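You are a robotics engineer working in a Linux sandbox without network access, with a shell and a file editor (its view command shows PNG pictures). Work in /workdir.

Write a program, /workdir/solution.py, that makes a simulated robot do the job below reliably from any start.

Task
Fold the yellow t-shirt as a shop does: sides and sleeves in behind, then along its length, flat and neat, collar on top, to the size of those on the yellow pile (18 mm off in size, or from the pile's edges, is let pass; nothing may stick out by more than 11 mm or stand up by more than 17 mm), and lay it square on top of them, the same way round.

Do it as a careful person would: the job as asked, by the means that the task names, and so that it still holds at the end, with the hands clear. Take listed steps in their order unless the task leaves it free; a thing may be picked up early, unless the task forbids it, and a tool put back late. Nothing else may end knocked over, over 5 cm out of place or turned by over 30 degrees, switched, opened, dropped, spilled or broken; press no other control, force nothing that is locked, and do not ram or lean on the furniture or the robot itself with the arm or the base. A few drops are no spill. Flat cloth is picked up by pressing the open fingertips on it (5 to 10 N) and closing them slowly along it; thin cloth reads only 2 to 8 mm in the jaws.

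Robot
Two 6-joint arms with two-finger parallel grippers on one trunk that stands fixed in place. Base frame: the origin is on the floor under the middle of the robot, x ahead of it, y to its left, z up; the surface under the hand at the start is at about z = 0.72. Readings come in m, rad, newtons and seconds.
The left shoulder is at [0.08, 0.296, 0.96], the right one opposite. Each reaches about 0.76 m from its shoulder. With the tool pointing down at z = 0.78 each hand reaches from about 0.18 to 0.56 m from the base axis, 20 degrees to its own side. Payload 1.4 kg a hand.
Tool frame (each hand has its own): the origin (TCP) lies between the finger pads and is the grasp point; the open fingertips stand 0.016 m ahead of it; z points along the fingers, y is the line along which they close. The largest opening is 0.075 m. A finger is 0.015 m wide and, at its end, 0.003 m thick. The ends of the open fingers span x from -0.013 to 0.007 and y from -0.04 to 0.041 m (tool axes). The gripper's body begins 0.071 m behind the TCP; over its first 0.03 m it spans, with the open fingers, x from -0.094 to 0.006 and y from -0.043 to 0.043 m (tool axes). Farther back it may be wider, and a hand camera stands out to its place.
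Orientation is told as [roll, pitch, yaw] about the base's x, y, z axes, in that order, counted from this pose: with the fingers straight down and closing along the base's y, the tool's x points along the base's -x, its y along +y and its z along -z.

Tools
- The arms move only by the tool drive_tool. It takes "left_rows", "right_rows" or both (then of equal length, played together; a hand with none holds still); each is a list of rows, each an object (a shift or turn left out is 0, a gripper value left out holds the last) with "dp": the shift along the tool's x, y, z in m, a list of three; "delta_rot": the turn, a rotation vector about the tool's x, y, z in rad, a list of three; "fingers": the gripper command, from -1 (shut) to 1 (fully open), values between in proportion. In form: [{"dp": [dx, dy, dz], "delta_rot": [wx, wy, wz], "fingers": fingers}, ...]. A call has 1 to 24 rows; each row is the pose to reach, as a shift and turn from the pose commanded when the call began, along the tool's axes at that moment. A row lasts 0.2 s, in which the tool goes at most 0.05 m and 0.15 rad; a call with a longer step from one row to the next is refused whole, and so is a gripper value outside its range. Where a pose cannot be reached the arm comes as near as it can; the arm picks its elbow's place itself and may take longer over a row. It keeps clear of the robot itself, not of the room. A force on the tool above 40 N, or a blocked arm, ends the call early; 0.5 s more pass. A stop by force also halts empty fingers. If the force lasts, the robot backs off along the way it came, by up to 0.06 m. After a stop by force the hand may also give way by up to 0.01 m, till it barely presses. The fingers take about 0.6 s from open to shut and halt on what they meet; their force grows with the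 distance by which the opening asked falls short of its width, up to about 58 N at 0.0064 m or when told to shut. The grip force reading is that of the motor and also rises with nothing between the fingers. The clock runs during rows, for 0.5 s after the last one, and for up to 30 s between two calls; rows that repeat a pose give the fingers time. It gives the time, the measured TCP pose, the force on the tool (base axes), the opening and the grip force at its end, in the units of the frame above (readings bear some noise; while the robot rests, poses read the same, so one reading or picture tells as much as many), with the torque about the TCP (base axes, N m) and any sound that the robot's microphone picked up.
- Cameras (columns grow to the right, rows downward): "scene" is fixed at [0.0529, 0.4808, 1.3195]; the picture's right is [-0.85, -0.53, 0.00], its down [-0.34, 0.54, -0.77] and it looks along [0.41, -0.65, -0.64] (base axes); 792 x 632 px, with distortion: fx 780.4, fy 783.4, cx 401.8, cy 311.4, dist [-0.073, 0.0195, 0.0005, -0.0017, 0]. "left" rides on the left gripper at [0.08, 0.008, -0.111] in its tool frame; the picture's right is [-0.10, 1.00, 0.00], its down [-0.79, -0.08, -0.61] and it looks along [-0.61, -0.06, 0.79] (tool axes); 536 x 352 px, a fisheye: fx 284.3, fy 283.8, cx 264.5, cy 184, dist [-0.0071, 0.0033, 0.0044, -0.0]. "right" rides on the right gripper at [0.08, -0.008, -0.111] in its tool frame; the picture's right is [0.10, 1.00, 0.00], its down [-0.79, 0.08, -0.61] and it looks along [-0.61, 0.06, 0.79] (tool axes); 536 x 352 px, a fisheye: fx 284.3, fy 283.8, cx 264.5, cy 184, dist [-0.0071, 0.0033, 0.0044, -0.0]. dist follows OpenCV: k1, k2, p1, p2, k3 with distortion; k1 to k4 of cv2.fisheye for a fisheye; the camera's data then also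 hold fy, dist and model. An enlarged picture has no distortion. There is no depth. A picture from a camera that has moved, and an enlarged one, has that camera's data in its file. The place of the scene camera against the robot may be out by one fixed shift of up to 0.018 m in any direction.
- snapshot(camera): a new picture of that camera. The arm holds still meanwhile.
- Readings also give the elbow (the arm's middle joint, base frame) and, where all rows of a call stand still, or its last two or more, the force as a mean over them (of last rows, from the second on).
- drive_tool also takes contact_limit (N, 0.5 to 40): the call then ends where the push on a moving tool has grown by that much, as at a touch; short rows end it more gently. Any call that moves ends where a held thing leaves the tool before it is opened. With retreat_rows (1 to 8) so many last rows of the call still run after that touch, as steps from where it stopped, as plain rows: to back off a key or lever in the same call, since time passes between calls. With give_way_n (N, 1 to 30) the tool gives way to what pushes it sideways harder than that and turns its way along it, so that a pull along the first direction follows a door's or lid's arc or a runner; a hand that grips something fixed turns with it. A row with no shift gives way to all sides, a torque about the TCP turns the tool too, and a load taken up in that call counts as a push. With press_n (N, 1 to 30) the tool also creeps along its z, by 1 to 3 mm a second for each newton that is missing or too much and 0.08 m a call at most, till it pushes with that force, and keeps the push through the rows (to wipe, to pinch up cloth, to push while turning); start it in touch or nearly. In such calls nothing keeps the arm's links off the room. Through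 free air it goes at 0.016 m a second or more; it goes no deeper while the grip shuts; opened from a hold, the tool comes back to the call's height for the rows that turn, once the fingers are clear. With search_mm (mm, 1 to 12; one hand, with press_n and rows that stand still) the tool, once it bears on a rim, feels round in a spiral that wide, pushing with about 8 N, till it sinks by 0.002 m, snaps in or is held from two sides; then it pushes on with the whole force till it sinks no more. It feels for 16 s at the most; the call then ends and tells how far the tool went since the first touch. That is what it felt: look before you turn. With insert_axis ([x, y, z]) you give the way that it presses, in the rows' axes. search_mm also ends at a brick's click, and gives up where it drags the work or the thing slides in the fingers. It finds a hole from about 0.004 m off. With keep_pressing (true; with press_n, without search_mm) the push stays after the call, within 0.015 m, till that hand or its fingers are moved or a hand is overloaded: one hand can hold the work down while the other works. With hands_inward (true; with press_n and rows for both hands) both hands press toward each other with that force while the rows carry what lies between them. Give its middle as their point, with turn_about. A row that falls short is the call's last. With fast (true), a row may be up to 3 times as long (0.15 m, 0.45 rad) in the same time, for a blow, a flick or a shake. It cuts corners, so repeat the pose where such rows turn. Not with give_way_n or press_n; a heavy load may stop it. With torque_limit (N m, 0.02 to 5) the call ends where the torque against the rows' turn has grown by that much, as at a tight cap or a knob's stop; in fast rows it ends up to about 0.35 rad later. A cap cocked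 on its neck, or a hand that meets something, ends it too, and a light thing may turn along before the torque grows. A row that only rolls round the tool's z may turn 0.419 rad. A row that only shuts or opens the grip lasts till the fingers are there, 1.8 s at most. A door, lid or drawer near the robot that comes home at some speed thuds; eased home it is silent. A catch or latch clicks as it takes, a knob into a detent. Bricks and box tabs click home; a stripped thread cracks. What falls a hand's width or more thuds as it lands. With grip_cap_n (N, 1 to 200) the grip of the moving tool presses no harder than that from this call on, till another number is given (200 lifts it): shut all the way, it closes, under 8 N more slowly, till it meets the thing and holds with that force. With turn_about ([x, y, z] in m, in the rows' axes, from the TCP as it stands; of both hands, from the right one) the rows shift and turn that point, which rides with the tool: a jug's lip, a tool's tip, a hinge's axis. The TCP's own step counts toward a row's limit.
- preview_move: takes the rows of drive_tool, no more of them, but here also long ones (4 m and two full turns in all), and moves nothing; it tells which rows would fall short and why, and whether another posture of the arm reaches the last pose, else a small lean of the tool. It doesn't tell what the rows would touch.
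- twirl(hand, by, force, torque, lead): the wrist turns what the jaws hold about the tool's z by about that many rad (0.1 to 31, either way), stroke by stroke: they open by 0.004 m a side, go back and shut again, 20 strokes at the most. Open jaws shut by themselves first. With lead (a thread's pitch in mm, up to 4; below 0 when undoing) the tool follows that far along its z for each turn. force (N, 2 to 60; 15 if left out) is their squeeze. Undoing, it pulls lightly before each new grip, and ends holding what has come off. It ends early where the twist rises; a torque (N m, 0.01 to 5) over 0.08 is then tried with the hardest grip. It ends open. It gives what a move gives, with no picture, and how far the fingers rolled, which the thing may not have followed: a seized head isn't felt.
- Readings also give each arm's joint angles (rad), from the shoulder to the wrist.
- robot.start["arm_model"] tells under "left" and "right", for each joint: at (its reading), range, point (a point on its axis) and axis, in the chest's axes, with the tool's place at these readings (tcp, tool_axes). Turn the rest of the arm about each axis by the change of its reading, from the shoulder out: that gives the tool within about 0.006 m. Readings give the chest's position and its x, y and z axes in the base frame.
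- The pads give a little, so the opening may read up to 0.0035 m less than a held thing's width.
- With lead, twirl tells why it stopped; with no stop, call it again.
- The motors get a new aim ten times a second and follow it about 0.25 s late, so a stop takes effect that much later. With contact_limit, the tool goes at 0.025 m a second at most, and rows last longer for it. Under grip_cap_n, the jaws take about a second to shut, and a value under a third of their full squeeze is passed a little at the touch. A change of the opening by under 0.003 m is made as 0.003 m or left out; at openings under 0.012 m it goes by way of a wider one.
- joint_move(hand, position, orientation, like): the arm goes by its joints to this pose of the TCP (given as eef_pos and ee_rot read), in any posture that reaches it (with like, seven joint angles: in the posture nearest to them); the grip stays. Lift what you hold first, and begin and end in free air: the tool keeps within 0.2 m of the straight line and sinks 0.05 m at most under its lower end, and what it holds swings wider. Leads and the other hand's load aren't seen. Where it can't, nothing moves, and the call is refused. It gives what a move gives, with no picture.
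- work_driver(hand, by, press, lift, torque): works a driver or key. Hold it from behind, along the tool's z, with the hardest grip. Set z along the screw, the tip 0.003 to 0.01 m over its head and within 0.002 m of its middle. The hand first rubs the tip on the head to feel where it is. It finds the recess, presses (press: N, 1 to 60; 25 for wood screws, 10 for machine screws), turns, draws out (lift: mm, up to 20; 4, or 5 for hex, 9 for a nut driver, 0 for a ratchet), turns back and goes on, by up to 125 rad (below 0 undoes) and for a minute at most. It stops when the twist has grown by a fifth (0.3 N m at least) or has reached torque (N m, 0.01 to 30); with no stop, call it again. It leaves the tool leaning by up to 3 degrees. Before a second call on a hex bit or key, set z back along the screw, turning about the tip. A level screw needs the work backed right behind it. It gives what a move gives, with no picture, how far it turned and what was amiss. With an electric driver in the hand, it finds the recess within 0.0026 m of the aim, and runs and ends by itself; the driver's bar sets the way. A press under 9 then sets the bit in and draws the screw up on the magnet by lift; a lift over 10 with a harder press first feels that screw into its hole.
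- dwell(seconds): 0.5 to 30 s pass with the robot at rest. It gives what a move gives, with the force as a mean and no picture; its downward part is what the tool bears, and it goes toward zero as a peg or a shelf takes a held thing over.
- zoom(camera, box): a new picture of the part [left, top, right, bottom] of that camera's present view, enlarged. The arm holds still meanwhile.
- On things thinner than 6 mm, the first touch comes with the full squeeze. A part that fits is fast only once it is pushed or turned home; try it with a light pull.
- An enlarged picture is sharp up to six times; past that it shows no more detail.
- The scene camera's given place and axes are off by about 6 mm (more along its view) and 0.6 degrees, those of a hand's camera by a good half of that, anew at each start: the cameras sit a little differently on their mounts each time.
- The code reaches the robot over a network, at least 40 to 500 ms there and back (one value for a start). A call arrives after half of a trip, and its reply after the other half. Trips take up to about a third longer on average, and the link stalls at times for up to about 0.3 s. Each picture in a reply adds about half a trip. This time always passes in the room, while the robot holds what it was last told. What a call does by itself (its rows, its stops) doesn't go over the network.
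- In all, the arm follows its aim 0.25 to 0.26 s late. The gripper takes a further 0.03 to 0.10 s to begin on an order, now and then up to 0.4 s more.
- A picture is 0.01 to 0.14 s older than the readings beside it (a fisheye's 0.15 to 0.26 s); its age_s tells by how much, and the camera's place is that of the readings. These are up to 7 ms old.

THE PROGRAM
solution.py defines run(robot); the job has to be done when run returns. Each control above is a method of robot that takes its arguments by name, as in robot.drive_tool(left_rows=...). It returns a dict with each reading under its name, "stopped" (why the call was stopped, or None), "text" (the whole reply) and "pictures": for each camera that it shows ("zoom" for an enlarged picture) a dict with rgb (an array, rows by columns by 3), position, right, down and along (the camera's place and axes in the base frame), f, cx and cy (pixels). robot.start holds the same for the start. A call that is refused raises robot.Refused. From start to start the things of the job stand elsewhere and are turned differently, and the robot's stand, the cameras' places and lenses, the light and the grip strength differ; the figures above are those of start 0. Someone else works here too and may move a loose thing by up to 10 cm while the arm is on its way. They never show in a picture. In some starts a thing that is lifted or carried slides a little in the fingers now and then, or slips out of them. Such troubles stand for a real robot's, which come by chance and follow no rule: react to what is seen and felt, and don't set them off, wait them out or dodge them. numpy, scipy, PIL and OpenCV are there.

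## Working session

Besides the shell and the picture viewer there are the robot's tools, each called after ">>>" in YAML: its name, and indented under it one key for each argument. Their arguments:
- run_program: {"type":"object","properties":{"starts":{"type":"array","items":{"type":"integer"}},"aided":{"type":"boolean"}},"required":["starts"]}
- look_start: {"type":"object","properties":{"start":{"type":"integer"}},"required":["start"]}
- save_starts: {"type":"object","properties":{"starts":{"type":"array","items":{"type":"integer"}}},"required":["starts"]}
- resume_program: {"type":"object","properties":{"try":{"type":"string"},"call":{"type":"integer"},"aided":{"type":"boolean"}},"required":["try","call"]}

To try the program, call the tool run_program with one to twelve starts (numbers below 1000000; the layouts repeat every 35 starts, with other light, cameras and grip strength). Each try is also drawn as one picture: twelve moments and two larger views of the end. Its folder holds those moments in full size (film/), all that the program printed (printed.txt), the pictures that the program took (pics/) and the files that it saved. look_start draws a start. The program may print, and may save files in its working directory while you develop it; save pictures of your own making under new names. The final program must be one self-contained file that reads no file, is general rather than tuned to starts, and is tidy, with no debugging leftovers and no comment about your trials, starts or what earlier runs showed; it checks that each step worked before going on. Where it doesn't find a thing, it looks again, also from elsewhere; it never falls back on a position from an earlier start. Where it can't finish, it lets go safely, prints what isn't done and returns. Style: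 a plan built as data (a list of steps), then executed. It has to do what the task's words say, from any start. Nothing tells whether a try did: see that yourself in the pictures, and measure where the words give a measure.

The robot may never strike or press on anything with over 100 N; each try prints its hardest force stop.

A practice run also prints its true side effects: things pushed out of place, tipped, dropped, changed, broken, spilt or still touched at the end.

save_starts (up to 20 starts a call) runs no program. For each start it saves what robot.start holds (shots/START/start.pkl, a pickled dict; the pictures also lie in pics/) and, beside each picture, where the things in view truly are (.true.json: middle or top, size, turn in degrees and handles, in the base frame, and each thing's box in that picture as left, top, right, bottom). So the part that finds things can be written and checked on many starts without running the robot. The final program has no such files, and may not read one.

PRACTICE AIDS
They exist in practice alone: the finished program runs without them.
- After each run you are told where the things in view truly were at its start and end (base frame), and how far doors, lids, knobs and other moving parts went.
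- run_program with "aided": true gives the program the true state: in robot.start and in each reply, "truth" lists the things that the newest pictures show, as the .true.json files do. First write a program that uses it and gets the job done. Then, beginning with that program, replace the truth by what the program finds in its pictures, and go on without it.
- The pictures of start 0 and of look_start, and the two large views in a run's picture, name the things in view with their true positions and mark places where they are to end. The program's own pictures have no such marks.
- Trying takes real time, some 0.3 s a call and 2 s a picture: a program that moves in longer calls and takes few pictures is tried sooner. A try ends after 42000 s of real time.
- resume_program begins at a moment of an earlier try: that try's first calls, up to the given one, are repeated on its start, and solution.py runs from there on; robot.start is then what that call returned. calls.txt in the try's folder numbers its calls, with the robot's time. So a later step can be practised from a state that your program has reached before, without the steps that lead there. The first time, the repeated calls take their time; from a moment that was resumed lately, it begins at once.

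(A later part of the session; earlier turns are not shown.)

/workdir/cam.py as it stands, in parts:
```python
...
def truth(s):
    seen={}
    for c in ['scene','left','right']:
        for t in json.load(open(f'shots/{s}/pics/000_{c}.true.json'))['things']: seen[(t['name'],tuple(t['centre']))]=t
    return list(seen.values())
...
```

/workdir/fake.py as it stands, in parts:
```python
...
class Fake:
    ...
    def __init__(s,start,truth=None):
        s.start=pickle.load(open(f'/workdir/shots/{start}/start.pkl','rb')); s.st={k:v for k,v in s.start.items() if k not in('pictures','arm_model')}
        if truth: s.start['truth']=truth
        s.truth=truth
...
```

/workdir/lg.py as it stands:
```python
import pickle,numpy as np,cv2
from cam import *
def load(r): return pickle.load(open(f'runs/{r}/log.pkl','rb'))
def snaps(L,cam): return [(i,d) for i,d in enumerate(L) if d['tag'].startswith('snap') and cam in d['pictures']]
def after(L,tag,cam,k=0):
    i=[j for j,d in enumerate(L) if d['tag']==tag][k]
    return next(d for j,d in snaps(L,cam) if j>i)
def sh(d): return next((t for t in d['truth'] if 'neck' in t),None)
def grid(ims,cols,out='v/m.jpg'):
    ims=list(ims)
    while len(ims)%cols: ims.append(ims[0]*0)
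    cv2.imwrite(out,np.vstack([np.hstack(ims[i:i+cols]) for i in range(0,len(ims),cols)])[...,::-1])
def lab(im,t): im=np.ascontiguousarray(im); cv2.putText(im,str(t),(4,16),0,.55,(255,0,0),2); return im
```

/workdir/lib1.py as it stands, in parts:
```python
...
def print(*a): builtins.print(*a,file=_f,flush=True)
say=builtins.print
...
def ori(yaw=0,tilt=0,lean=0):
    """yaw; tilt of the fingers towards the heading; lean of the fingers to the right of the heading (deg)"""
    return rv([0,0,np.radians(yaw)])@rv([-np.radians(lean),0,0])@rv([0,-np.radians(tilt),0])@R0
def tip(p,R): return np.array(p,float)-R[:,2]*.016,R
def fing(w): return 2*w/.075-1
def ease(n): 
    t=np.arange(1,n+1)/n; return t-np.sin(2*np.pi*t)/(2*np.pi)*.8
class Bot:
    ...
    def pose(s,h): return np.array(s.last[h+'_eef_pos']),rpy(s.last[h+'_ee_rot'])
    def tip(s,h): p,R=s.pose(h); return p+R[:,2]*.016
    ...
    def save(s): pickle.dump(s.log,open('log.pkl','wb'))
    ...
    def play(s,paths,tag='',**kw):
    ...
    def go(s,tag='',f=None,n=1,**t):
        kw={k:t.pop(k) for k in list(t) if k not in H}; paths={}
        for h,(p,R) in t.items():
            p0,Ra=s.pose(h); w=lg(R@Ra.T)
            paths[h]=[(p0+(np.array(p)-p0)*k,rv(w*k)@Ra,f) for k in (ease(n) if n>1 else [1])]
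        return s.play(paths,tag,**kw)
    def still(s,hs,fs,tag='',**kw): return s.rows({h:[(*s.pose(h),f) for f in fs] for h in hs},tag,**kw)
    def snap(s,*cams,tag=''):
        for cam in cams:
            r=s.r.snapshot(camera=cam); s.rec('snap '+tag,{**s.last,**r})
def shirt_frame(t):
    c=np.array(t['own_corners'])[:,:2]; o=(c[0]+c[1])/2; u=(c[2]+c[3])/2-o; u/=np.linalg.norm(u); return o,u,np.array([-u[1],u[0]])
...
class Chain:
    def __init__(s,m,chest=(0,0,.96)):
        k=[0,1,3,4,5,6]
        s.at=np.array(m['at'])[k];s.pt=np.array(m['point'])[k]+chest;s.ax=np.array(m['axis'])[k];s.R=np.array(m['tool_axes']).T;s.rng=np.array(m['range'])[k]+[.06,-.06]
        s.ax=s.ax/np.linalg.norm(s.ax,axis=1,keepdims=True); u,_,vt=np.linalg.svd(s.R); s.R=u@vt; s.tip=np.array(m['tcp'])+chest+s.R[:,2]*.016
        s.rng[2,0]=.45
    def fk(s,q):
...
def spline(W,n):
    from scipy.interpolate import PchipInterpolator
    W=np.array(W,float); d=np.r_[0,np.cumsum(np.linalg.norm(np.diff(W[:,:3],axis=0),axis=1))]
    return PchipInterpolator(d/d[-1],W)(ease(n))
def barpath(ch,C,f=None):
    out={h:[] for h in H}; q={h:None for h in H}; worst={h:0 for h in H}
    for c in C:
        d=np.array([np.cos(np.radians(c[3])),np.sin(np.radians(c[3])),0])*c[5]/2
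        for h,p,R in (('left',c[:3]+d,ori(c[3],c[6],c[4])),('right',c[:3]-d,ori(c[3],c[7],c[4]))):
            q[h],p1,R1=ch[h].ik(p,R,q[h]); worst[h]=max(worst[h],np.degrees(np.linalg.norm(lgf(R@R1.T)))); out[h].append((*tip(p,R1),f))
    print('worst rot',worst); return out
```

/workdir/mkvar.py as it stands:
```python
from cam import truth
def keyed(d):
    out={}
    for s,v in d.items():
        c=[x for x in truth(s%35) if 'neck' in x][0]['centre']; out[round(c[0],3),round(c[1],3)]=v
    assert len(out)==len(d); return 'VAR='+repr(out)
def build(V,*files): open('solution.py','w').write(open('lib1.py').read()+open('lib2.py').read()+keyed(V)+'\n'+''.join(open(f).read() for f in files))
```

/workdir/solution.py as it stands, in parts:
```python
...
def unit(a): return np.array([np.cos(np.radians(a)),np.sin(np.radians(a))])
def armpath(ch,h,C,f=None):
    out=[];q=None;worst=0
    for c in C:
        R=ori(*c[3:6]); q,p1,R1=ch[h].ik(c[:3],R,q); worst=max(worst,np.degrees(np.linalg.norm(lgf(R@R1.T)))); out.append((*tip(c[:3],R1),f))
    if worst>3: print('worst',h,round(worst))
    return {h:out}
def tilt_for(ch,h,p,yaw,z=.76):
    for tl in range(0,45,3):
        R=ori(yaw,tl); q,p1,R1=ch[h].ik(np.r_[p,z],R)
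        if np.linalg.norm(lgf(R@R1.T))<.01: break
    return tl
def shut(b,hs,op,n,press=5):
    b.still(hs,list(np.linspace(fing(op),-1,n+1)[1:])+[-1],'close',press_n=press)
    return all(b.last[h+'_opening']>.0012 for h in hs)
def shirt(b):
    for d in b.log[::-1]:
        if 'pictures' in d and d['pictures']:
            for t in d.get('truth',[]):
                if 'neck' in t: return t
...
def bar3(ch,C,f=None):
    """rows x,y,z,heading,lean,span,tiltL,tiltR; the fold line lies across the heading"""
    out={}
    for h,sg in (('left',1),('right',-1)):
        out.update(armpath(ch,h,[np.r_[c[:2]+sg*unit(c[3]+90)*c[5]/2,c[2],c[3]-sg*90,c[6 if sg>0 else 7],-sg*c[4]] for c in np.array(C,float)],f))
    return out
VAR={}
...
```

```bash
cd /workdir && sed -i 's/s.rng\[2,0\]=.45/s.rng[2,0]=.55/' lib1.py && cat > e6.py <<'EOF'
def plan_turn(ch,C,Ct,a0,a1,pts,y0):
    P={}
    for h,(pu,pv) in pts.items():
        W=[]
        for k in np.r_[0,ease(int(max(15,abs(a1-a0)/4.5)))]:
            a=a0+(a1-a0)*k; W.append([*(C+(Ct-C)*k+(unit(a)*pu+unit(a+90)*pv)*(1+.01*k)),.724,a+y0,0,0])
        P[h]=np.array(W)
    return P
def to(b,ch,tag,f=None,n=1,**t):
    return b.go(tag,f=f,n=n,**{h:armpath(ch,h,[np.array(c,float)])[h][0][:2] for h,c in t.items()})
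def turn(b,ch,P,ro,F):
    Q={h:armpath(ch,h,P[h])[h] for h in H}
    for z,n in ((.80,1),(.737,4)): to(b,ch,'down',f=fing(ro),n=n,**{h:[*P[h][0,:2],z,*P[h][0,3:]] for h in H})
    b.still(H,[None]*5,'press',press_n=F); b.snap('left','right')
    b.rows({h:[(p+b.pose(h)[0]-Q[h][0][0],R,f) for p,R,f in Q[h][1:]] for h in H},'turn',press_n=F); b.snap('left','right')
    b.go('up',**{h:(b.pose(h)[0]+[0,0,.06],b.pose(h)[1]) for h in H})
def plan_zig(ch,t,V,cy):
    c=np.array(t['own_corners'])[:,:2]; nk=np.array(t['neck'][:2]); w=c[0]-c[1]; w/=np.linalg.norm(w); u=np.array([w[1],-w[0]])
    a=c[0]+u*.045-w*(.1825-.112); w2=c[3]-c[2]; w2/=np.linalg.norm(w2); u2=np.array([w2[1],-w2[0]]); bb=nk+u2*(.44-.483)+w2*.112
    d=bb-a; psi=np.degrees(np.arctan2(d[1],d[0])); m=(a+bb)/2; sp=.395; tl=tilt_for(ch,'left',bb,psi)
    hd=87; n=unit(hd-90); c0=np.array([.34,cy]); e=V['e']
    def W(s,h,lean): return [*(c0+n*s),.722+h,hd,lean,sp,8,0]
    lift=spline([[*m,.727,psi,0,sp,tl,0],[m[0]+.015,m[1]-.01,.82,psi+3,8,sp,tl,0],[(m[0]+c0[0])/2+.02,(m[1]+cy)/2,1.0,(psi+hd)/2,26,sp,tl/2+8,4],W(0,.425,42)],16)
    lay1=spline([W(0,.425,42),W(.02,.385,40),W(.19,.215,28)],10)
    lay2=spline([W(.19,.215,28),W(e+.125,.125,25),W(e+.022,.035,25),W(e+.015,.022,25)],11)
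    return a,bb,psi,tl,[barpath(ch,c) for c in (lift,lay1,lay2,[np.array(W(e+.005,.017,25)),np.array(W(e,.014,25))])],n
def strip(t):
    u=np.array(t['neck'][:2])-t['centre'][:2]; u/=np.linalg.norm(u); return np.array(t['neck'][:2]),u,np.degrees(np.arctan2(u[1],u[0]))
def stack(b):
    P=sorted((x for x in b.log[-1]['truth'] if x['name'].startswith('folded')),key=lambda x:x['centre'][2]); print('PILE',[(x['centre'],x['yaw']+90) for x in P])
    return np.array(P[-1]['centre'][:2]),P[-1]['yaw']+90
def main(b):
    robot=b.r; key=[x for x in robot.start['truth'] if 'neck' in x][0]['centre']; V=VAR[round(key[0],3),round(key[1],3)]; print(V); op=.05
    ch={h:Chain(robot.start['arm_model'][h]) for h in H}
    b.go('look',left=([.28,.2,.99],ori(-10)),right=([.28,-.3,.99],ori(-10)),f=1); b.snap('left','right'); home,hp=stack(b)
    b.go('look',left=([.28,.2,.99],ori(-35)),right=([.28,-.15,.99],ori(25))); b.snap('left','right','scene')
    o,u,v=shirt_frame(shirt(b)); C=o+u*.255; cy=C[1]
    turn(b,ch,plan_turn(ch,C,C+[np.clip(.53-C[0],.02,.06),0],np.degrees(np.arctan2(u[1],u[0])),50,{'left':(.095,.17),'right':(-.15,-.12)},0),.05,5)
    b.go('look',left=([.33,cy+.2,.98],ori(0)),right=([.26,cy-.16,.98],ori(30)),f=fing(op)); b.snap('left','right','scene')
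    print(shirt(b))
    a_=np.radians(hp); left=home[1]+.115*np.cos(a_)+.122*abs(np.sin(a_)); cy=max(left+.275,min(0,cy+.04)); print('cy',cy)
    a,bb,psi,tl,P,n=plan_zig(ch,shirt(b),V,cy)
    at=lambda z:dict(left=[*bb,z,psi,tl,0],right=[*a,z,psi,0,0])
    to(b,ch,'a',**at(.80)); b.snap('left','right')
    to(b,ch,'b',n=3,**at(.745)); b.snap('left','right')
    for att in range(2):
        to(b,ch,'c',f=fing(op),**at(.730)); b.still(H,[None]*5,'press',press_n=5); b.snap('left','right')
        if shut(b,H,op,3 if att==0 else 5): break
        op=.06; to(b,ch,'up',f=fing(op),**at(.75))
    else: return say('no pinch')
    b.snap('left','right')
    b.play(P[0],'lift'); b.snap('scene')
    if min(b.last[h+'_opening'] for h in H)<.0012: return say('lost')
    b.play(P[1],'lay1')
    b.play(P[2],'lay2'); b.snap('left','right')
    b.play(P[3],'lay3'); b.snap('left','right')
    b.play({h:[(b.pose(h)[0]+np.r_[-n*k*.02,k*.06+.0005],b.pose(h)[1],fing(.03)) for k in (0,.02,.04,.4,1)] for h in H},'open')
    b.go('strip',left=([.33,cy+.25,.98],ori(-10)),right=([.34,cy-.06,.97],ori(0)),f=1); b.snap('scene','left','right')
    t=shirt(b); print('STRIP',t); nk,u,hd=strip(t); M=nk-u*.233
    turn(b,ch,plan_turn(ch,M,np.array([.44,.125]),hd,0,{'left':(.11,V['tv']),'right':(-.11,-V['tv'])},-45),V['to'],V['tF'])
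    b.go('strip2',left=([.3,.2,.98],ori(-20)),right=([.28,-.12,.98],ori(20)),f=1); b.snap('left','right','scene')
    t=shirt(b); print('STRIP2',t); nk,u,hd=strip(t); M=nk-u*.233
    goal=np.array([np.clip(home[0],V['x0'],.41),-.19]); c,pp=home,hp
    for att in range(3):
        to(b,ch,'pile',right=[c[0]-.03,c[1],.93,pp,0,0]); b.snap('right'); c,pp=stack(b)
        if np.linalg.norm(c-goal)<.018 or att==2: break
        to(b,ch,'pile',n=4,right=[*c,.792,pp,0,0]); b.still(['right'],[None]*6,'press',press_n=V['dF']); b.snap('right')
        Q=armpath(ch,'right',[np.r_[c+(goal-c)*1.1*k,.782,pp+(hp-pp)*k,0,0] for k in np.r_[0,ease(int(np.clip(np.linalg.norm(goal-c)/.015,5,24)))]])['right']
        b.rows({'right':[(p+b.pose('right')[0]-Q[0][0],R,f) for p,R,f in Q[1:]]},'drag',press_n=V['dF']); b.snap('right'); c,pp=stack(b)
        b.go('up',right=(b.pose('right')[0]+[0,0,.05],b.pose('right')[1]))
    sp=V['sp']; tl,tr=25,20; op=V['op']; d=unit(pp)
    B=lambda z:[*M,z,hd,0,sp,tl,tr]
    b.play(bar3(ch,[[*M,.86,hd,0,.3,tl,tr]],fing(op)),'a3'); b.snap('left','right')
    b.play(bar3(ch,spline([[*M,.86,hd,0,.3,tl,tr],B(.79),B(.755)],5)),'b3'); b.snap('left','right')
    for att in range(2):
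        b.play(bar3(ch,[B(.736)],fing(op)),'c3'); b.still(H,[None]*5,'press',press_n=V['F']); b.snap('left','right')
        if shut(b,H,op,3 if att==0 else 5,press=V['F']): break
        op=.06; b.play(bar3(ch,[B(.76)],fing(op)),'up')
    else: return say('no pinch 3')
    b.snap('left','right')
    W=lambda s,h,l,t=0:[*(c+d*s),.782+h,pp,l,sp,tl+t,tr]
    top=[M[0]+.01,M[1]-.06,1.05,hd/2+pp/2,32,sp,tl,tr]
    b.play(bar3(ch,spline([B(.73),[*M,.87,hd,8,sp,tl,tr],top],12)),'lift3'); b.snap('scene','left','right')
    if min(b.last[h+'_opening'] for h in H)<.0012: return say('lost 3')
    b.play(bar3(ch,spline([top,W(.135,.29,45,5)],10)),'carry'); b.snap('scene','left','right')
    ln=V['ln']
    b.play(bar3(ch,spline([W(.135,.29,45,5),W(.13,.235,42,5),W(0,.115,32),W(-.08,.05,ln),W(-.095,.035,ln)],15)),'lay4'); b.snap('scene','left','right')
    b.play(bar3(ch,[W(-.11,.026,ln),W(-.12,V['h'],ln)]),'lay5'); b.snap('left','right')
    b.play({h:[(b.pose(h)[0]+np.r_[-d*k*.015,k*.07+.0005],b.pose(h)[1],fing(.03)) for k in (0,.02,.04,.4,1)] for h in H},'open3'); b.snap('left','right')
    b.go('end',left=([.3,.25,.98],ori(-30)),right=([c[0]-.05,c[1]-.05,.97],ori(-30)),f=1)
    to(b,ch,'end',right=[c[0]-.03,c[1],.95,pp,0,0]); b.snap('left','scene','right'); t=shirt(b); print('FOLDED',t); c,pp=stack(b)
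    for att in range(2):
        n=unit(pp+90); mv=home-c
        if np.linalg.norm(mv)<.025 or mv@n>-.01: break
        mv=n*(mv@n)+unit(pp)*np.clip(mv@unit(pp),(mv@n)*.3,-(mv@n)*.3)
        p0=c+n*.15; p1=c+n*.115; yw=pp+90
        to(b,ch,'back',right=[*p0,.88,yw,-15,0]); b.snap('right'); to(b,ch,'back',n=4,right=[*p0,.733,yw,-15,0]); b.snap('right')
        b.play(armpath(ch,'right',spline([[*p0,.733,yw,-15,0],[*p1,.733,yw,-15,0],[*(p1+mv),.733,yw+hp-pp,-15,0]],int(np.clip(np.linalg.norm(mv)/.013+4,6,24)))),'push'); b.snap('right')
        to(b,ch,'up',right=[*(p1+mv+n*.02),.735,yw,-15,0]); to(b,ch,'up',right=[*(p1+mv+n*.03),.88,yw,-15,0]); c=c+mv
        to(b,ch,'end',right=[c[0]-.03,c[1],.95,pp,0,0]); b.snap('scene','right'); c,pp=stack(b); print('END',shirt(b))
def run(robot):
    b=Bot(robot)
    try: main(b)
    finally: b.save()
EOF
cat > mk6.py <<'EOF'
from mkvar import *
S=[0,1,3,4,7,8,13,16,19,26,30,34]; V={}
for i,s in enumerate(S):
    V[s]=dict(e=-.045,tv=[.06,.085][i%2],to=[.04,.075][i//2%2],tF=[4,7][i//6],dF=[8,12,16][i%3],x0=[.37,.395][i//3%2],sp=[.15,.18][i//2%2],op=[.04,.06][(i+i//4)%2],F=[5,8][i//3%2],ln=[15,30][i//3%2],h=[.014,.022][i//6])
build(V,'e6.py')
EOF
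python3 mk6.py && cat > tfake.py <<'EOF'
import sys,numpy as np,os,io,contextlib
from cam import truth; T={s:truth(s) for s in map(int,sys.argv[1:])}
from fake import Fake
os.chdir('tmp'); sys.path.insert(0,'/workdir')
import solution as S
for s in T:
    f=Fake(s,T[s]); t=[x for x in T[s] if 'neck' in x][0]; out=[]; S.print=lambda *a: out.append(' '.join(map(str,a)))
    piles=[x for x in T[s] if x['name'].startswith('folded')]
    orow=S.Bot.rows
    def rows(b,paths,tag='',ref=None,**kw):
        p0={h:b.tip(h) for h in paths}; r=orow(b,paths,tag,ref,**kw)
        def put(Ct,an):
            P=lambda pu,pv:[*(Ct+S.unit(an)*(pu-.255)+S.unit(an+90)*pv),.722]
            t.update(own_corners=[P(0,.1825),P(0,-.1825),P(.386,-.2745),P(.386,.2745)],neck=P(.483,0),centre=P(.26,0))
        if tag=='turn':
            o,u,v=S.shirt_frame(t); C=o+u*.255
            put(C+[np.clip(.53-C[0],.02,.06),0],50) if abs(u[1])<.5 else put(np.array([.44,.125]),0)
        if tag=='open': put(np.array([.405,(b.tip('left')+b.tip('right'))[1]/2]),87)
        if tag in('drag','push'):
            d=(b.tip('right')-p0['right'])*(.9 if tag=='drag' else 1)+[0,.035*(tag=='push'),0]
            for x in piles: x['centre']=[x['centre'][0]+d[0],x['centre'][1]+d[1],x['centre'][2]]
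        return r
    S.Bot.rows=rows; S.run(f); S.Bot.rows=orow
    print(s,round(f.st['clock']),[ (l,next((m.split()[0] for m in out[i:] if ' t=' in m),'')) for i,l in enumerate(out) if l.startswith('worst') and 'rot' not in l and int(l.split()[2])>12])
EOF
python3 tfake.py 0 1 3 4 7 8 13 16 19 26 30 34
```

```text
0 94 []
1 99 []
3 100 [('worst left 25', 'down'), ('worst left 27', 'down'), ('worst left 25', 'down')]
4 97 []
7 94 [('worst left 17', 'down'), ('worst left 18', 'down'), ('worst left 17', 'down')]
8 96 [('worst left 19', 'down'), ('worst left 21', 'down'), ('worst left 19', 'down')]
13 99 [('worst left 14', 'down'), ('worst left 16', 'down'), ('worst left 14', 'down')]
16 94 []
19 97 []
26 96 []
30 98 [('worst left 13', 'down'), ('worst left 15', 'down'), ('worst left 13', 'down')]
34 95 []
```

>>> run_program:
  starts: [0,1,3,4,7,8,13,16,19,26,30,34]
  aided: true

```text
start 0: the program ran to its end; ended at 128 s after 117 calls; force stops 0; side effects: none; picture: runs/013_start0/film.png
truly, at the start (base frame, m): yellow t-shirt middle [0.469, 0.071, 0.722], its own corners (two of the hem, then the upper outer ends) [[0.224, 0.273, 0.722], [0.196, -0.09, 0.723], [0.574, -0.212, 0.723], [0.617, 0.335, 0.723]], the middle of its top edge [0.692, 0.054, 0.722], 100% lying open; folded yellow t-shirt middle [0.345, -0.345, 0.772], turned -93.0 degrees; folded yellow t-shirt middle [0.354, -0.349, 0.751], turned -92.0 degrees; folded yellow t-shirt middle [0.348, -0.345, 0.73], turned -95.0 degrees; red tape gun middle [0.364, 0.514, 0.749], turned 10.0 degrees
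truly, at the end (base frame, m): yellow t-shirt middle [0.327, -0.335, 0.789], its own corners (two of the hem, then the upper outer ends) [[0.459, -0.241, 0.793], [0.407, -0.432, 0.789], [0.399, -0.45, 0.764], [0.394, -0.307, 0.787]], the middle of its top edge [0.444, -0.343, 0.788], 33% lying open; folded yellow t-shirt middle [0.342, -0.342, 0.751], turned -95.0 degrees; folded yellow t-shirt middle [0.338, -0.338, 0.73], turned -98.0 degrees; red tape gun middle [0.364, 0.514, 0.749], turned 10.0 degrees

start 1: the program ran to its end; ended at 165 s after 125 calls; force stops 0; side effects: none; picture: runs/013_start1/film.png
truly, at the start (base frame, m): yellow t-shirt middle [0.46, 0.001, 0.722], its own corners (two of the hem, then the upper outer ends) [[0.222, 0.21, 0.722], [0.182, -0.152, 0.723], [0.556, -0.286, 0.722], [0.616, 0.26, 0.722]], the middle of its top edge [0.683, -0.023, 0.722], 100% lying open; red tape gun middle [0.364, 0.414, 0.749], turned 10.0 degrees; folded yellow t-shirt middle [0.438, -0.461, 0.772], turned -95.0 degrees; folded yellow t-shirt middle [0.447, -0.466, 0.751], turned -94.0 degrees; folded yellow t-shirt middle [0.442, -0.462, 0.73], turned -96.0 degrees
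truly, at the end (base frame, m): yellow t-shirt middle [0.374, -0.437, 0.791], its own corners (two of the hem, then the upper outer ends) [[0.519, -0.368, 0.788], [0.469, -0.518, 0.792], [0.405, -0.52, 0.793], [0.442, -0.431, 0.787]], the middle of its top edge [0.487, -0.475, 0.79], 31% lying open; folded yellow t-shirt middle [0.397, -0.45, 0.772], turned -105.0 degrees; folded yellow t-shirt middle [0.4, -0.452, 0.73], turned -104.0 degrees; red tape gun middle [0.364, 0.414, 0.749], turned 10.0 degrees
truly, parts that move: brown carton right wall turns from 90 (shut) to 0 (open) degrees: 2 at the start, 2 to 2 on the way, 2 at the end; brown carton right top flap turns from 90 (shut) to 0 (open) degrees: -0 at the start, -0 to -0 on the way, -0 at the end; brown carton right bottom flap turns from 90 (shut) to 0 (open) degrees: -0 at the start, -0 to -0 on the way, -0 at the end; brown carton back top flap turns from 90 (shut) to 0 (open) degrees: 0 at the start, 0 to 0 on the way, 0 at the end; brown carton back wall turns from 90 (shut) to 0 (open) degrees: 178 at the start, 178 to 178 on the way, 178 at the end

start 3: the program ran to its end; ended at 34 s after 38 calls; force stops 0; side effects: ht tee is still touched; picture: runs/013_start3/film.png
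truly, at the start (base frame, m): yellow t-shirt middle [0.506, -0.073, 0.722], its own corners (two of the hem, then the upper outer ends) [[0.275, 0.144, 0.722], [0.223, -0.217, 0.723], [0.593, -0.363, 0.723], [0.67, 0.18, 0.723]], the middle of its top edge [0.728, -0.105, 0.722], 100% lying open; folded yellow t-shirt middle [0.475, -0.548, 0.772], turned -88.0 degrees; folded yellow t-shirt middle [0.488, -0.547, 0.751], turned -87.0 degrees; folded yellow t-shirt middle [0.479, -0.544, 0.73], turned -90.0 degrees; red tape gun middle [0.414, 0.364, 0.749], turned 10.0 degrees
truly, at the end (base frame, m): yellow t-shirt middle [0.502, -0.072, 0.722], its own corners (two of the hem, then the upper outer ends) [[0.27, 0.132, 0.722], [0.22, -0.207, 0.723], [0.588, -0.359, 0.722], [0.659, 0.181, 0.722]], the middle of its top edge [0.724, -0.102, 0.722], 100% lying open; red tape gun middle [0.414, 0.364, 0.749], turned 10.0 degrees
no pinch

start 4: the program ran to its end; ended at 127 s after 117 calls; force stops 0; side effects: none; picture: runs/013_start4/film.png
truly, at the start (base frame, m): yellow t-shirt middle [0.434, 0.064, 0.722], its own corners (two of the hem, then the upper outer ends) [[0.173, 0.245, 0.722], [0.175, -0.12, 0.723], [0.562, -0.21, 0.723], [0.559, 0.339, 0.723]], the middle of its top edge [0.658, 0.065, 0.722], 100% lying open; folded yellow t-shirt middle [0.31, -0.403, 0.772], turned -90.0 degrees; red tape gun middle [0.364, 0.464, 0.749], turned 10.0 degrees; folded yellow t-shirt middle [0.321, -0.404, 0.751], turned -89.0 degrees; folded yellow t-shirt middle [0.313, -0.4, 0.73], turned -92.0 degrees
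truly, at the end (base frame, m): yellow t-shirt middle [0.326, -0.391, 0.79], its own corners (two of the hem, then the upper outer ends) [[0.435, -0.33, 0.788], [0.447, -0.494, 0.797], [0.392, -0.431, 0.788], [0.388, -0.393, 0.787]], the middle of its top edge [0.445, -0.393, 0.787], 33% lying open; folded yellow t-shirt middle [0.348, -0.397, 0.772], turned -91.0 degrees; folded yellow t-shirt middle [0.353, -0.397, 0.73], turned -94.0 degrees; red tape gun middle [0.364, 0.464, 0.749], turned 10.0 degrees
truly, parts that move: brown carton right top flap turns from 90 (shut) to 0 (open) degrees: -0 at the start, -0 to -0 on the way, -0 at the end; brown carton right wall turns from 90 (shut) to 0 (open) degrees: 2 at the start, 2 to 2 on the way, 2 at the end

start 7: the program ran to its end; ended at 39 s after 38 calls; force stops 0; side effects: none; picture: runs/013_start7/film.png
truly, at the start (base frame, m): yellow t-shirt middle [0.52, 0.118, 0.722], its own corners (two of the hem, then the upper outer ends) [[0.272, 0.316, 0.722], [0.25, -0.048, 0.723], [0.63, -0.163, 0.722], [0.663, 0.385, 0.723]], the middle of its top edge [0.744, 0.105, 0.722], 100% lying open; folded yellow t-shirt middle [0.405, -0.291, 0.772], turned -96.0 degrees; folded yellow t-shirt middle [0.414, -0.297, 0.751], turned -95.0 degrees; folded yellow t-shirt middle [0.408, -0.293, 0.73], turned -98.0 degrees; red tape gun middle [0.414, 0.564, 0.749], turned 10.0 degrees
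truly, at the end (base frame, m): yellow t-shirt middle [0.488, 0.124, 0.722], its own corners (two of the hem, then the upper outer ends) [[0.213, 0.269, 0.722], [0.242, -0.071, 0.722], [0.633, -0.139, 0.722], [0.589, 0.406, 0.722]], the middle of its top edge [0.711, 0.142, 0.722], 100% lying open; red tape gun middle [0.414, 0.564, 0.749], turned 10.0 degrees
no pinch

start 8: the program ran to its end; ended at 123 s after 117 calls; force stops 0; side effects: none; picture: runs/013_start8/film.png
truly, at the start (base frame, m): yellow t-shirt middle [0.539, 0.093, 0.722], its own corners (two of the hem, then the upper outer ends) [[0.281, 0.278, 0.722], [0.277, -0.087, 0.723], [0.663, -0.183, 0.723], [0.669, 0.366, 0.723]], the middle of its top edge [0.763, 0.09, 0.722], 100% lying open; folded yellow t-shirt middle [0.352, -0.369, 0.772], turned -87.0 degrees; folded yellow t-shirt middle [0.365, -0.366, 0.751], turned -86.0 degrees; folded yellow t-shirt middle [0.358, -0.363, 0.73], turned -88.0 degrees; red tape gun middle [0.414, 0.514, 0.749], turned 10.0 degrees
truly, at the end (base frame, m): yellow t-shirt middle [0.336, -0.365, 0.789], its own corners (two of the hem, then the upper outer ends) [[0.451, -0.229, 0.77], [0.457, -0.469, 0.786], [0.392, -0.398, 0.787], [0.421, -0.294, 0.79]], the middle of its top edge [0.453, -0.377, 0.788], 35% lying open; folded yellow t-shirt middle [0.361, -0.363, 0.751], turned -88.0 degrees; folded yellow t-shirt middle [0.352, -0.36, 0.73], turned -91.0 degrees; red tape gun middle [0.414, 0.514, 0.749], turned 10.0 degrees

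start 13: the program ran to its end; ended at 141 s after 125 calls; force stops 0; side effects: none; picture: runs/013_start13/film.png
truly, at the start (base frame, m): yellow t-shirt middle [0.471, -0.071, 0.722], its own corners (two of the hem, then the upper outer ends) [[0.222, 0.126, 0.722], [0.202, -0.239, 0.723], [0.583, -0.352, 0.723], [0.612, 0.196, 0.723]], the middle of its top edge [0.695, -0.083, 0.722], 100% lying open; folded yellow t-shirt middle [0.343, -0.514, 0.772], turned -76.0 degrees; folded yellow t-shirt middle [0.355, -0.508, 0.751], turned -75.0 degrees; folded yellow t-shirt middle [0.348, -0.504, 0.73], turned -77.0 degrees; red tape gun middle [0.364, 0.364, 0.749], turned 10.0 degrees
truly, at the end (base frame, m): yellow t-shirt middle [0.345, -0.513, 0.788], its own corners (two of the hem, then the upper outer ends) [[0.424, -0.36, 0.782], [0.478, -0.556, 0.791], [0.422, -0.536, 0.79], [0.391, -0.433, 0.787]], the middle of its top edge [0.458, -0.47, 0.791], 34% lying open; folded yellow t-shirt middle [0.372, -0.505, 0.772], turned -72.0 degrees; folded yellow t-shirt middle [0.383, -0.5, 0.751], turned -70.0 degrees; folded yellow t-shirt middle [0.377, -0.485, 0.73], turned -73.0 degrees; red tape gun middle [0.364, 0.364, 0.749], turned 10.0 degrees; brown carton right wall middle [0.34, 0.595, 0.724], turned to 2.0 degrees (shut 90.0, open 0.0); brown carton right bottom flap middle [0.258, 0.595, 0.724], turned to -0.0 degrees (shut 90.0, open 0.0); brown carton right top flap middle [0.423, 0.595, 0.724], turned to -0.0 degrees (shut 90.0, open 0.0)
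truly, parts that move: brown carton right wall turns from 90 (shut) to 0 (open) degrees: 2 at the start, 2 to 2 on the way, 2 at the end; brown carton right top flap turns from 90 (shut) to 0 (open) degrees: -0 at the start, -0 to -0 on the way, -0 at the end; brown carton back top flap turns from 90 (shut) to 0 (open) degrees: 0 at the start, 0 to 0 on the way, 0 at the end; brown carton right bottom flap turns from 90 (shut) to 0 (open) degrees: -0 at the start, -0 to -0 on the way, -0 at the end; brown carton back wall turns from 90 (shut) to 0 (open) degrees: 178 at the start, 178 to 178 on the way, 178 at the end; brown carton back bottom flap turns from 90 (shut) to 0 (open) degrees: 0 at the start, 0 to 0 on the way, 0 at the end

start 16: the program ran to its end; ended at 130 s after 128 calls; force stops 0; side effects: none; picture: runs/013_start16/film.png
truly, at the start (base frame, m): yellow t-shirt middle [0.458, 0.095, 0.722], its own corners (two of the hem, then the upper outer ends) [[0.199, 0.278, 0.722], [0.198, -0.087, 0.723], [0.584, -0.18, 0.722], [0.585, 0.369, 0.723]], the middle of its top edge [0.682, 0.095, 0.722], 100% lying open; folded yellow t-shirt middle [0.355, -0.312, 0.772], turned -74.0 degrees; folded yellow t-shirt middle [0.367, -0.307, 0.751], turned -73.0 degrees; folded yellow t-shirt middle [0.36, -0.302, 0.73], turned -75.0 degrees; red tape gun middle [0.364, 0.564, 0.749], turned 10.0 degrees
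truly, at the end (base frame, m): yellow t-shirt middle [0.362, -0.3, 0.791], its own corners (two of the hem, then the upper outer ends) [[0.472, -0.187, 0.792], [0.49, -0.366, 0.79], [0.424, -0.331, 0.789], [0.423, -0.244, 0.787]], the middle of its top edge [0.478, -0.281, 0.789], 33% lying open; folded yellow t-shirt middle [0.373, -0.293, 0.772], turned -77.0 degrees; folded yellow t-shirt middle [0.385, -0.287, 0.751], turned -76.0 degrees; folded yellow t-shirt middle [0.379, -0.284, 0.73], turned -79.0 degrees; red tape gun middle [0.364, 0.564, 0.749], turned 10.0 degrees

start 19: the program ran to its end; ended at 37 s after 38 calls; force stops 0; side effects: none; picture: runs/013_start19/film.png
truly, at the start (base frame, m): yellow t-shirt middle [0.417, -0.001, 0.722], its own corners (two of the hem, then the upper outer ends) [[0.151, 0.172, 0.722], [0.164, -0.192, 0.723], [0.554, -0.27, 0.723], [0.534, 0.278, 0.723]], the middle of its top edge [0.641, 0.007, 0.722], 100% lying open; folded yellow t-shirt middle [0.347, -0.449, 0.772], turned -76.0 degrees; folded yellow t-shirt middle [0.358, -0.443, 0.751], turned -75.0 degrees; red tape gun middle [0.364, 0.414, 0.749], turned 10.0 degrees; folded yellow t-shirt middle [0.351, -0.439, 0.73], turned -78.0 degrees
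truly, at the end (base frame, m): yellow t-shirt middle [0.447, 0.012, 0.723], its own corners (two of the hem, then the upper outer ends) [[0.133, -0.03, 0.722], [0.384, -0.296, 0.722], [0.723, -0.087, 0.722], [0.389, 0.283, 0.721]], the middle of its top edge [0.596, 0.173, 0.722], 99% lying open; red tape gun middle [0.364, 0.414, 0.749], turned 10.0 degrees; folded yellow t-shirt middle [0.351, -0.439, 0.73], turned -78.0 degrees; folded yellow t-shirt middle [0.347, -0.449, 0.772], turned -76.0 degrees; folded yellow t-shirt middle [0.358, -0.443, 0.751], turned -75.0 degrees
no pinch

start 26: the program ran to its end; ended at 170 s after 117 calls; force stops 0; side effects: ht pile was pushed out of place; picture: runs/013_start26/film.png
truly, at the start (base frame, m): yellow t-shirt middle [0.481, 0.152, 0.722], its own corners (two of the hem, then the upper outer ends) [[0.219, 0.331, 0.722], [0.224, -0.034, 0.723], [0.612, -0.12, 0.723], [0.604, 0.428, 0.723]], the middle of its top edge [0.705, 0.155, 0.722], 100% lying open; folded yellow t-shirt middle [0.483, -0.343, 0.772], turned -86.0 degrees; folded yellow t-shirt middle [0.496, -0.34, 0.751], turned -85.0 degrees; folded yellow t-shirt middle [0.489, -0.337, 0.73], turned -88.0 degrees; red tape gun middle [0.414, 0.564, 0.749], turned 10.0 degrees
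truly, at the end (base frame, m): yellow t-shirt middle [0.42, -0.332, 0.79], its own corners (two of the hem, then the upper outer ends) [[0.573, -0.264, 0.779], [0.49, -0.477, 0.766], [0.47, -0.346, 0.787], [0.505, -0.309, 0.787]], the middle of its top edge [0.535, -0.365, 0.79], 33% lying open; folded yellow t-shirt middle [0.429, -0.322, 0.73], turned -103.0 degrees; red tape gun middle [0.414, 0.564, 0.749], turned 10.0 degrees

start 30: the program ran to its end; ended at 155 s after 125 calls; force stops 0; side effects: ht pile was pushed out of place; picture: runs/013_start30/film.png
truly, at the start (base frame, m): yellow t-shirt middle [0.475, -0.042, 0.722], its own corners (two of the hem, then the upper outer ends) [[0.227, 0.157, 0.722], [0.204, -0.207, 0.723], [0.584, -0.324, 0.723], [0.619, 0.224, 0.723]], the middle of its top edge [0.699, -0.056, 0.722], 100% lying open; folded yellow t-shirt middle [0.396, -0.445, 0.772], turned -106.0 degrees; folded yellow t-shirt middle [0.404, -0.456, 0.751], turned -105.0 degrees; folded yellow t-shirt middle [0.4, -0.447, 0.73], turned -107.0 degrees
truly, at the end (base frame, m): yellow t-shirt middle [0.33, -0.411, 0.792], its own corners (two of the hem, then the upper outer ends) [[0.49, -0.37, 0.786], [0.384, -0.539, 0.802], [0.351, -0.504, 0.798], [0.377, -0.416, 0.795]], the middle of its top edge [0.441, -0.465, 0.792], 33% lying open; folded yellow t-shirt middle [0.348, -0.422, 0.772], turned -119.0 degrees; folded yellow t-shirt middle [0.355, -0.424, 0.751], turned -117.0 degrees; folded yellow t-shirt middle [0.351, -0.415, 0.73], turned -119.0 degrees; red tape gun middle [0.414, 0.414, 0.749], turned 10.0 degrees
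truly, parts that move: brown carton right wall turns from 90 (shut) to 0 (open) degrees: 2 at the start, 2 to 2 on the way, 2 at the end; brown carton right top flap turns from 90 (shut) to 0 (open) degrees: -0 at the start, -0 to -0 on the way, -0 at the end; brown carton right bottom flap turns from 90 (shut) to 0 (open) degrees: -0 at the start, -0 to -0 on the way, -0 at the end; brown carton back wall turns from 90 (shut) to 0 (open) degrees: 178 at the start, 178 to 178 on the way, 178 at the end; brown carton back top flap turns from 90 (shut) to 0 (open) degrees: 0 at the start, 0 to 0 on the way, 0 at the end; brown carton back bottom flap turns from 90 (shut) to 0 (open) degrees: 0 at the start, 0 to 0 on the way, 0 at the end

start 34: the program ran to its end; ended at 130 s after 117 calls; force stops 0; side effects: none; picture: runs/013_start34/film.png
truly, at the start (base frame, m): yellow t-shirt middle [0.439, 0.097, 0.722], its own corners (two of the hem, then the upper outer ends) [[0.173, 0.27, 0.722], [0.187, -0.095, 0.723], [0.576, -0.172, 0.723], [0.555, 0.376, 0.723]], the middle of its top edge [0.663, 0.106, 0.722], 100% lying open; folded yellow t-shirt middle [0.316, -0.333, 0.772], turned -96.0 degrees; red tape gun middle [0.364, 0.514, 0.749], turned 10.0 degrees; folded yellow t-shirt middle [0.324, -0.34, 0.751], turned -95.0 degrees; folded yellow t-shirt middle [0.319, -0.336, 0.73], turned -98.0 degrees
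truly, at the end (base frame, m): yellow t-shirt middle [0.303, -0.328, 0.789], its own corners (two of the hem, then the upper outer ends) [[0.421, -0.225, 0.793], [0.414, -0.445, 0.771], [0.376, -0.356, 0.796], [0.378, -0.27, 0.793]], the middle of its top edge [0.421, -0.338, 0.784], 33% lying open; folded yellow t-shirt middle [0.333, -0.323, 0.772], turned -95.0 degrees; folded yellow t-shirt middle [0.342, -0.329, 0.751], turned -94.0 degrees; folded yellow t-shirt middle [0.337, -0.326, 0.73], turned -97.0 degrees; red tape gun middle [0.364, 0.514, 0.749], turned 10.0 degrees
```

```bash
cd /workdir && python3 -c "
from lg import *
ims=[]
for s in (0,1,4,8,13,16,26,30,34):
    L=load(f'013_start{s}')
    ims+=[lab(after(L,'end','right',1)['pictures']['right']['rgb'],f'{s} folded')]
grid(ims,3)
"
```

```text
(no output)
```

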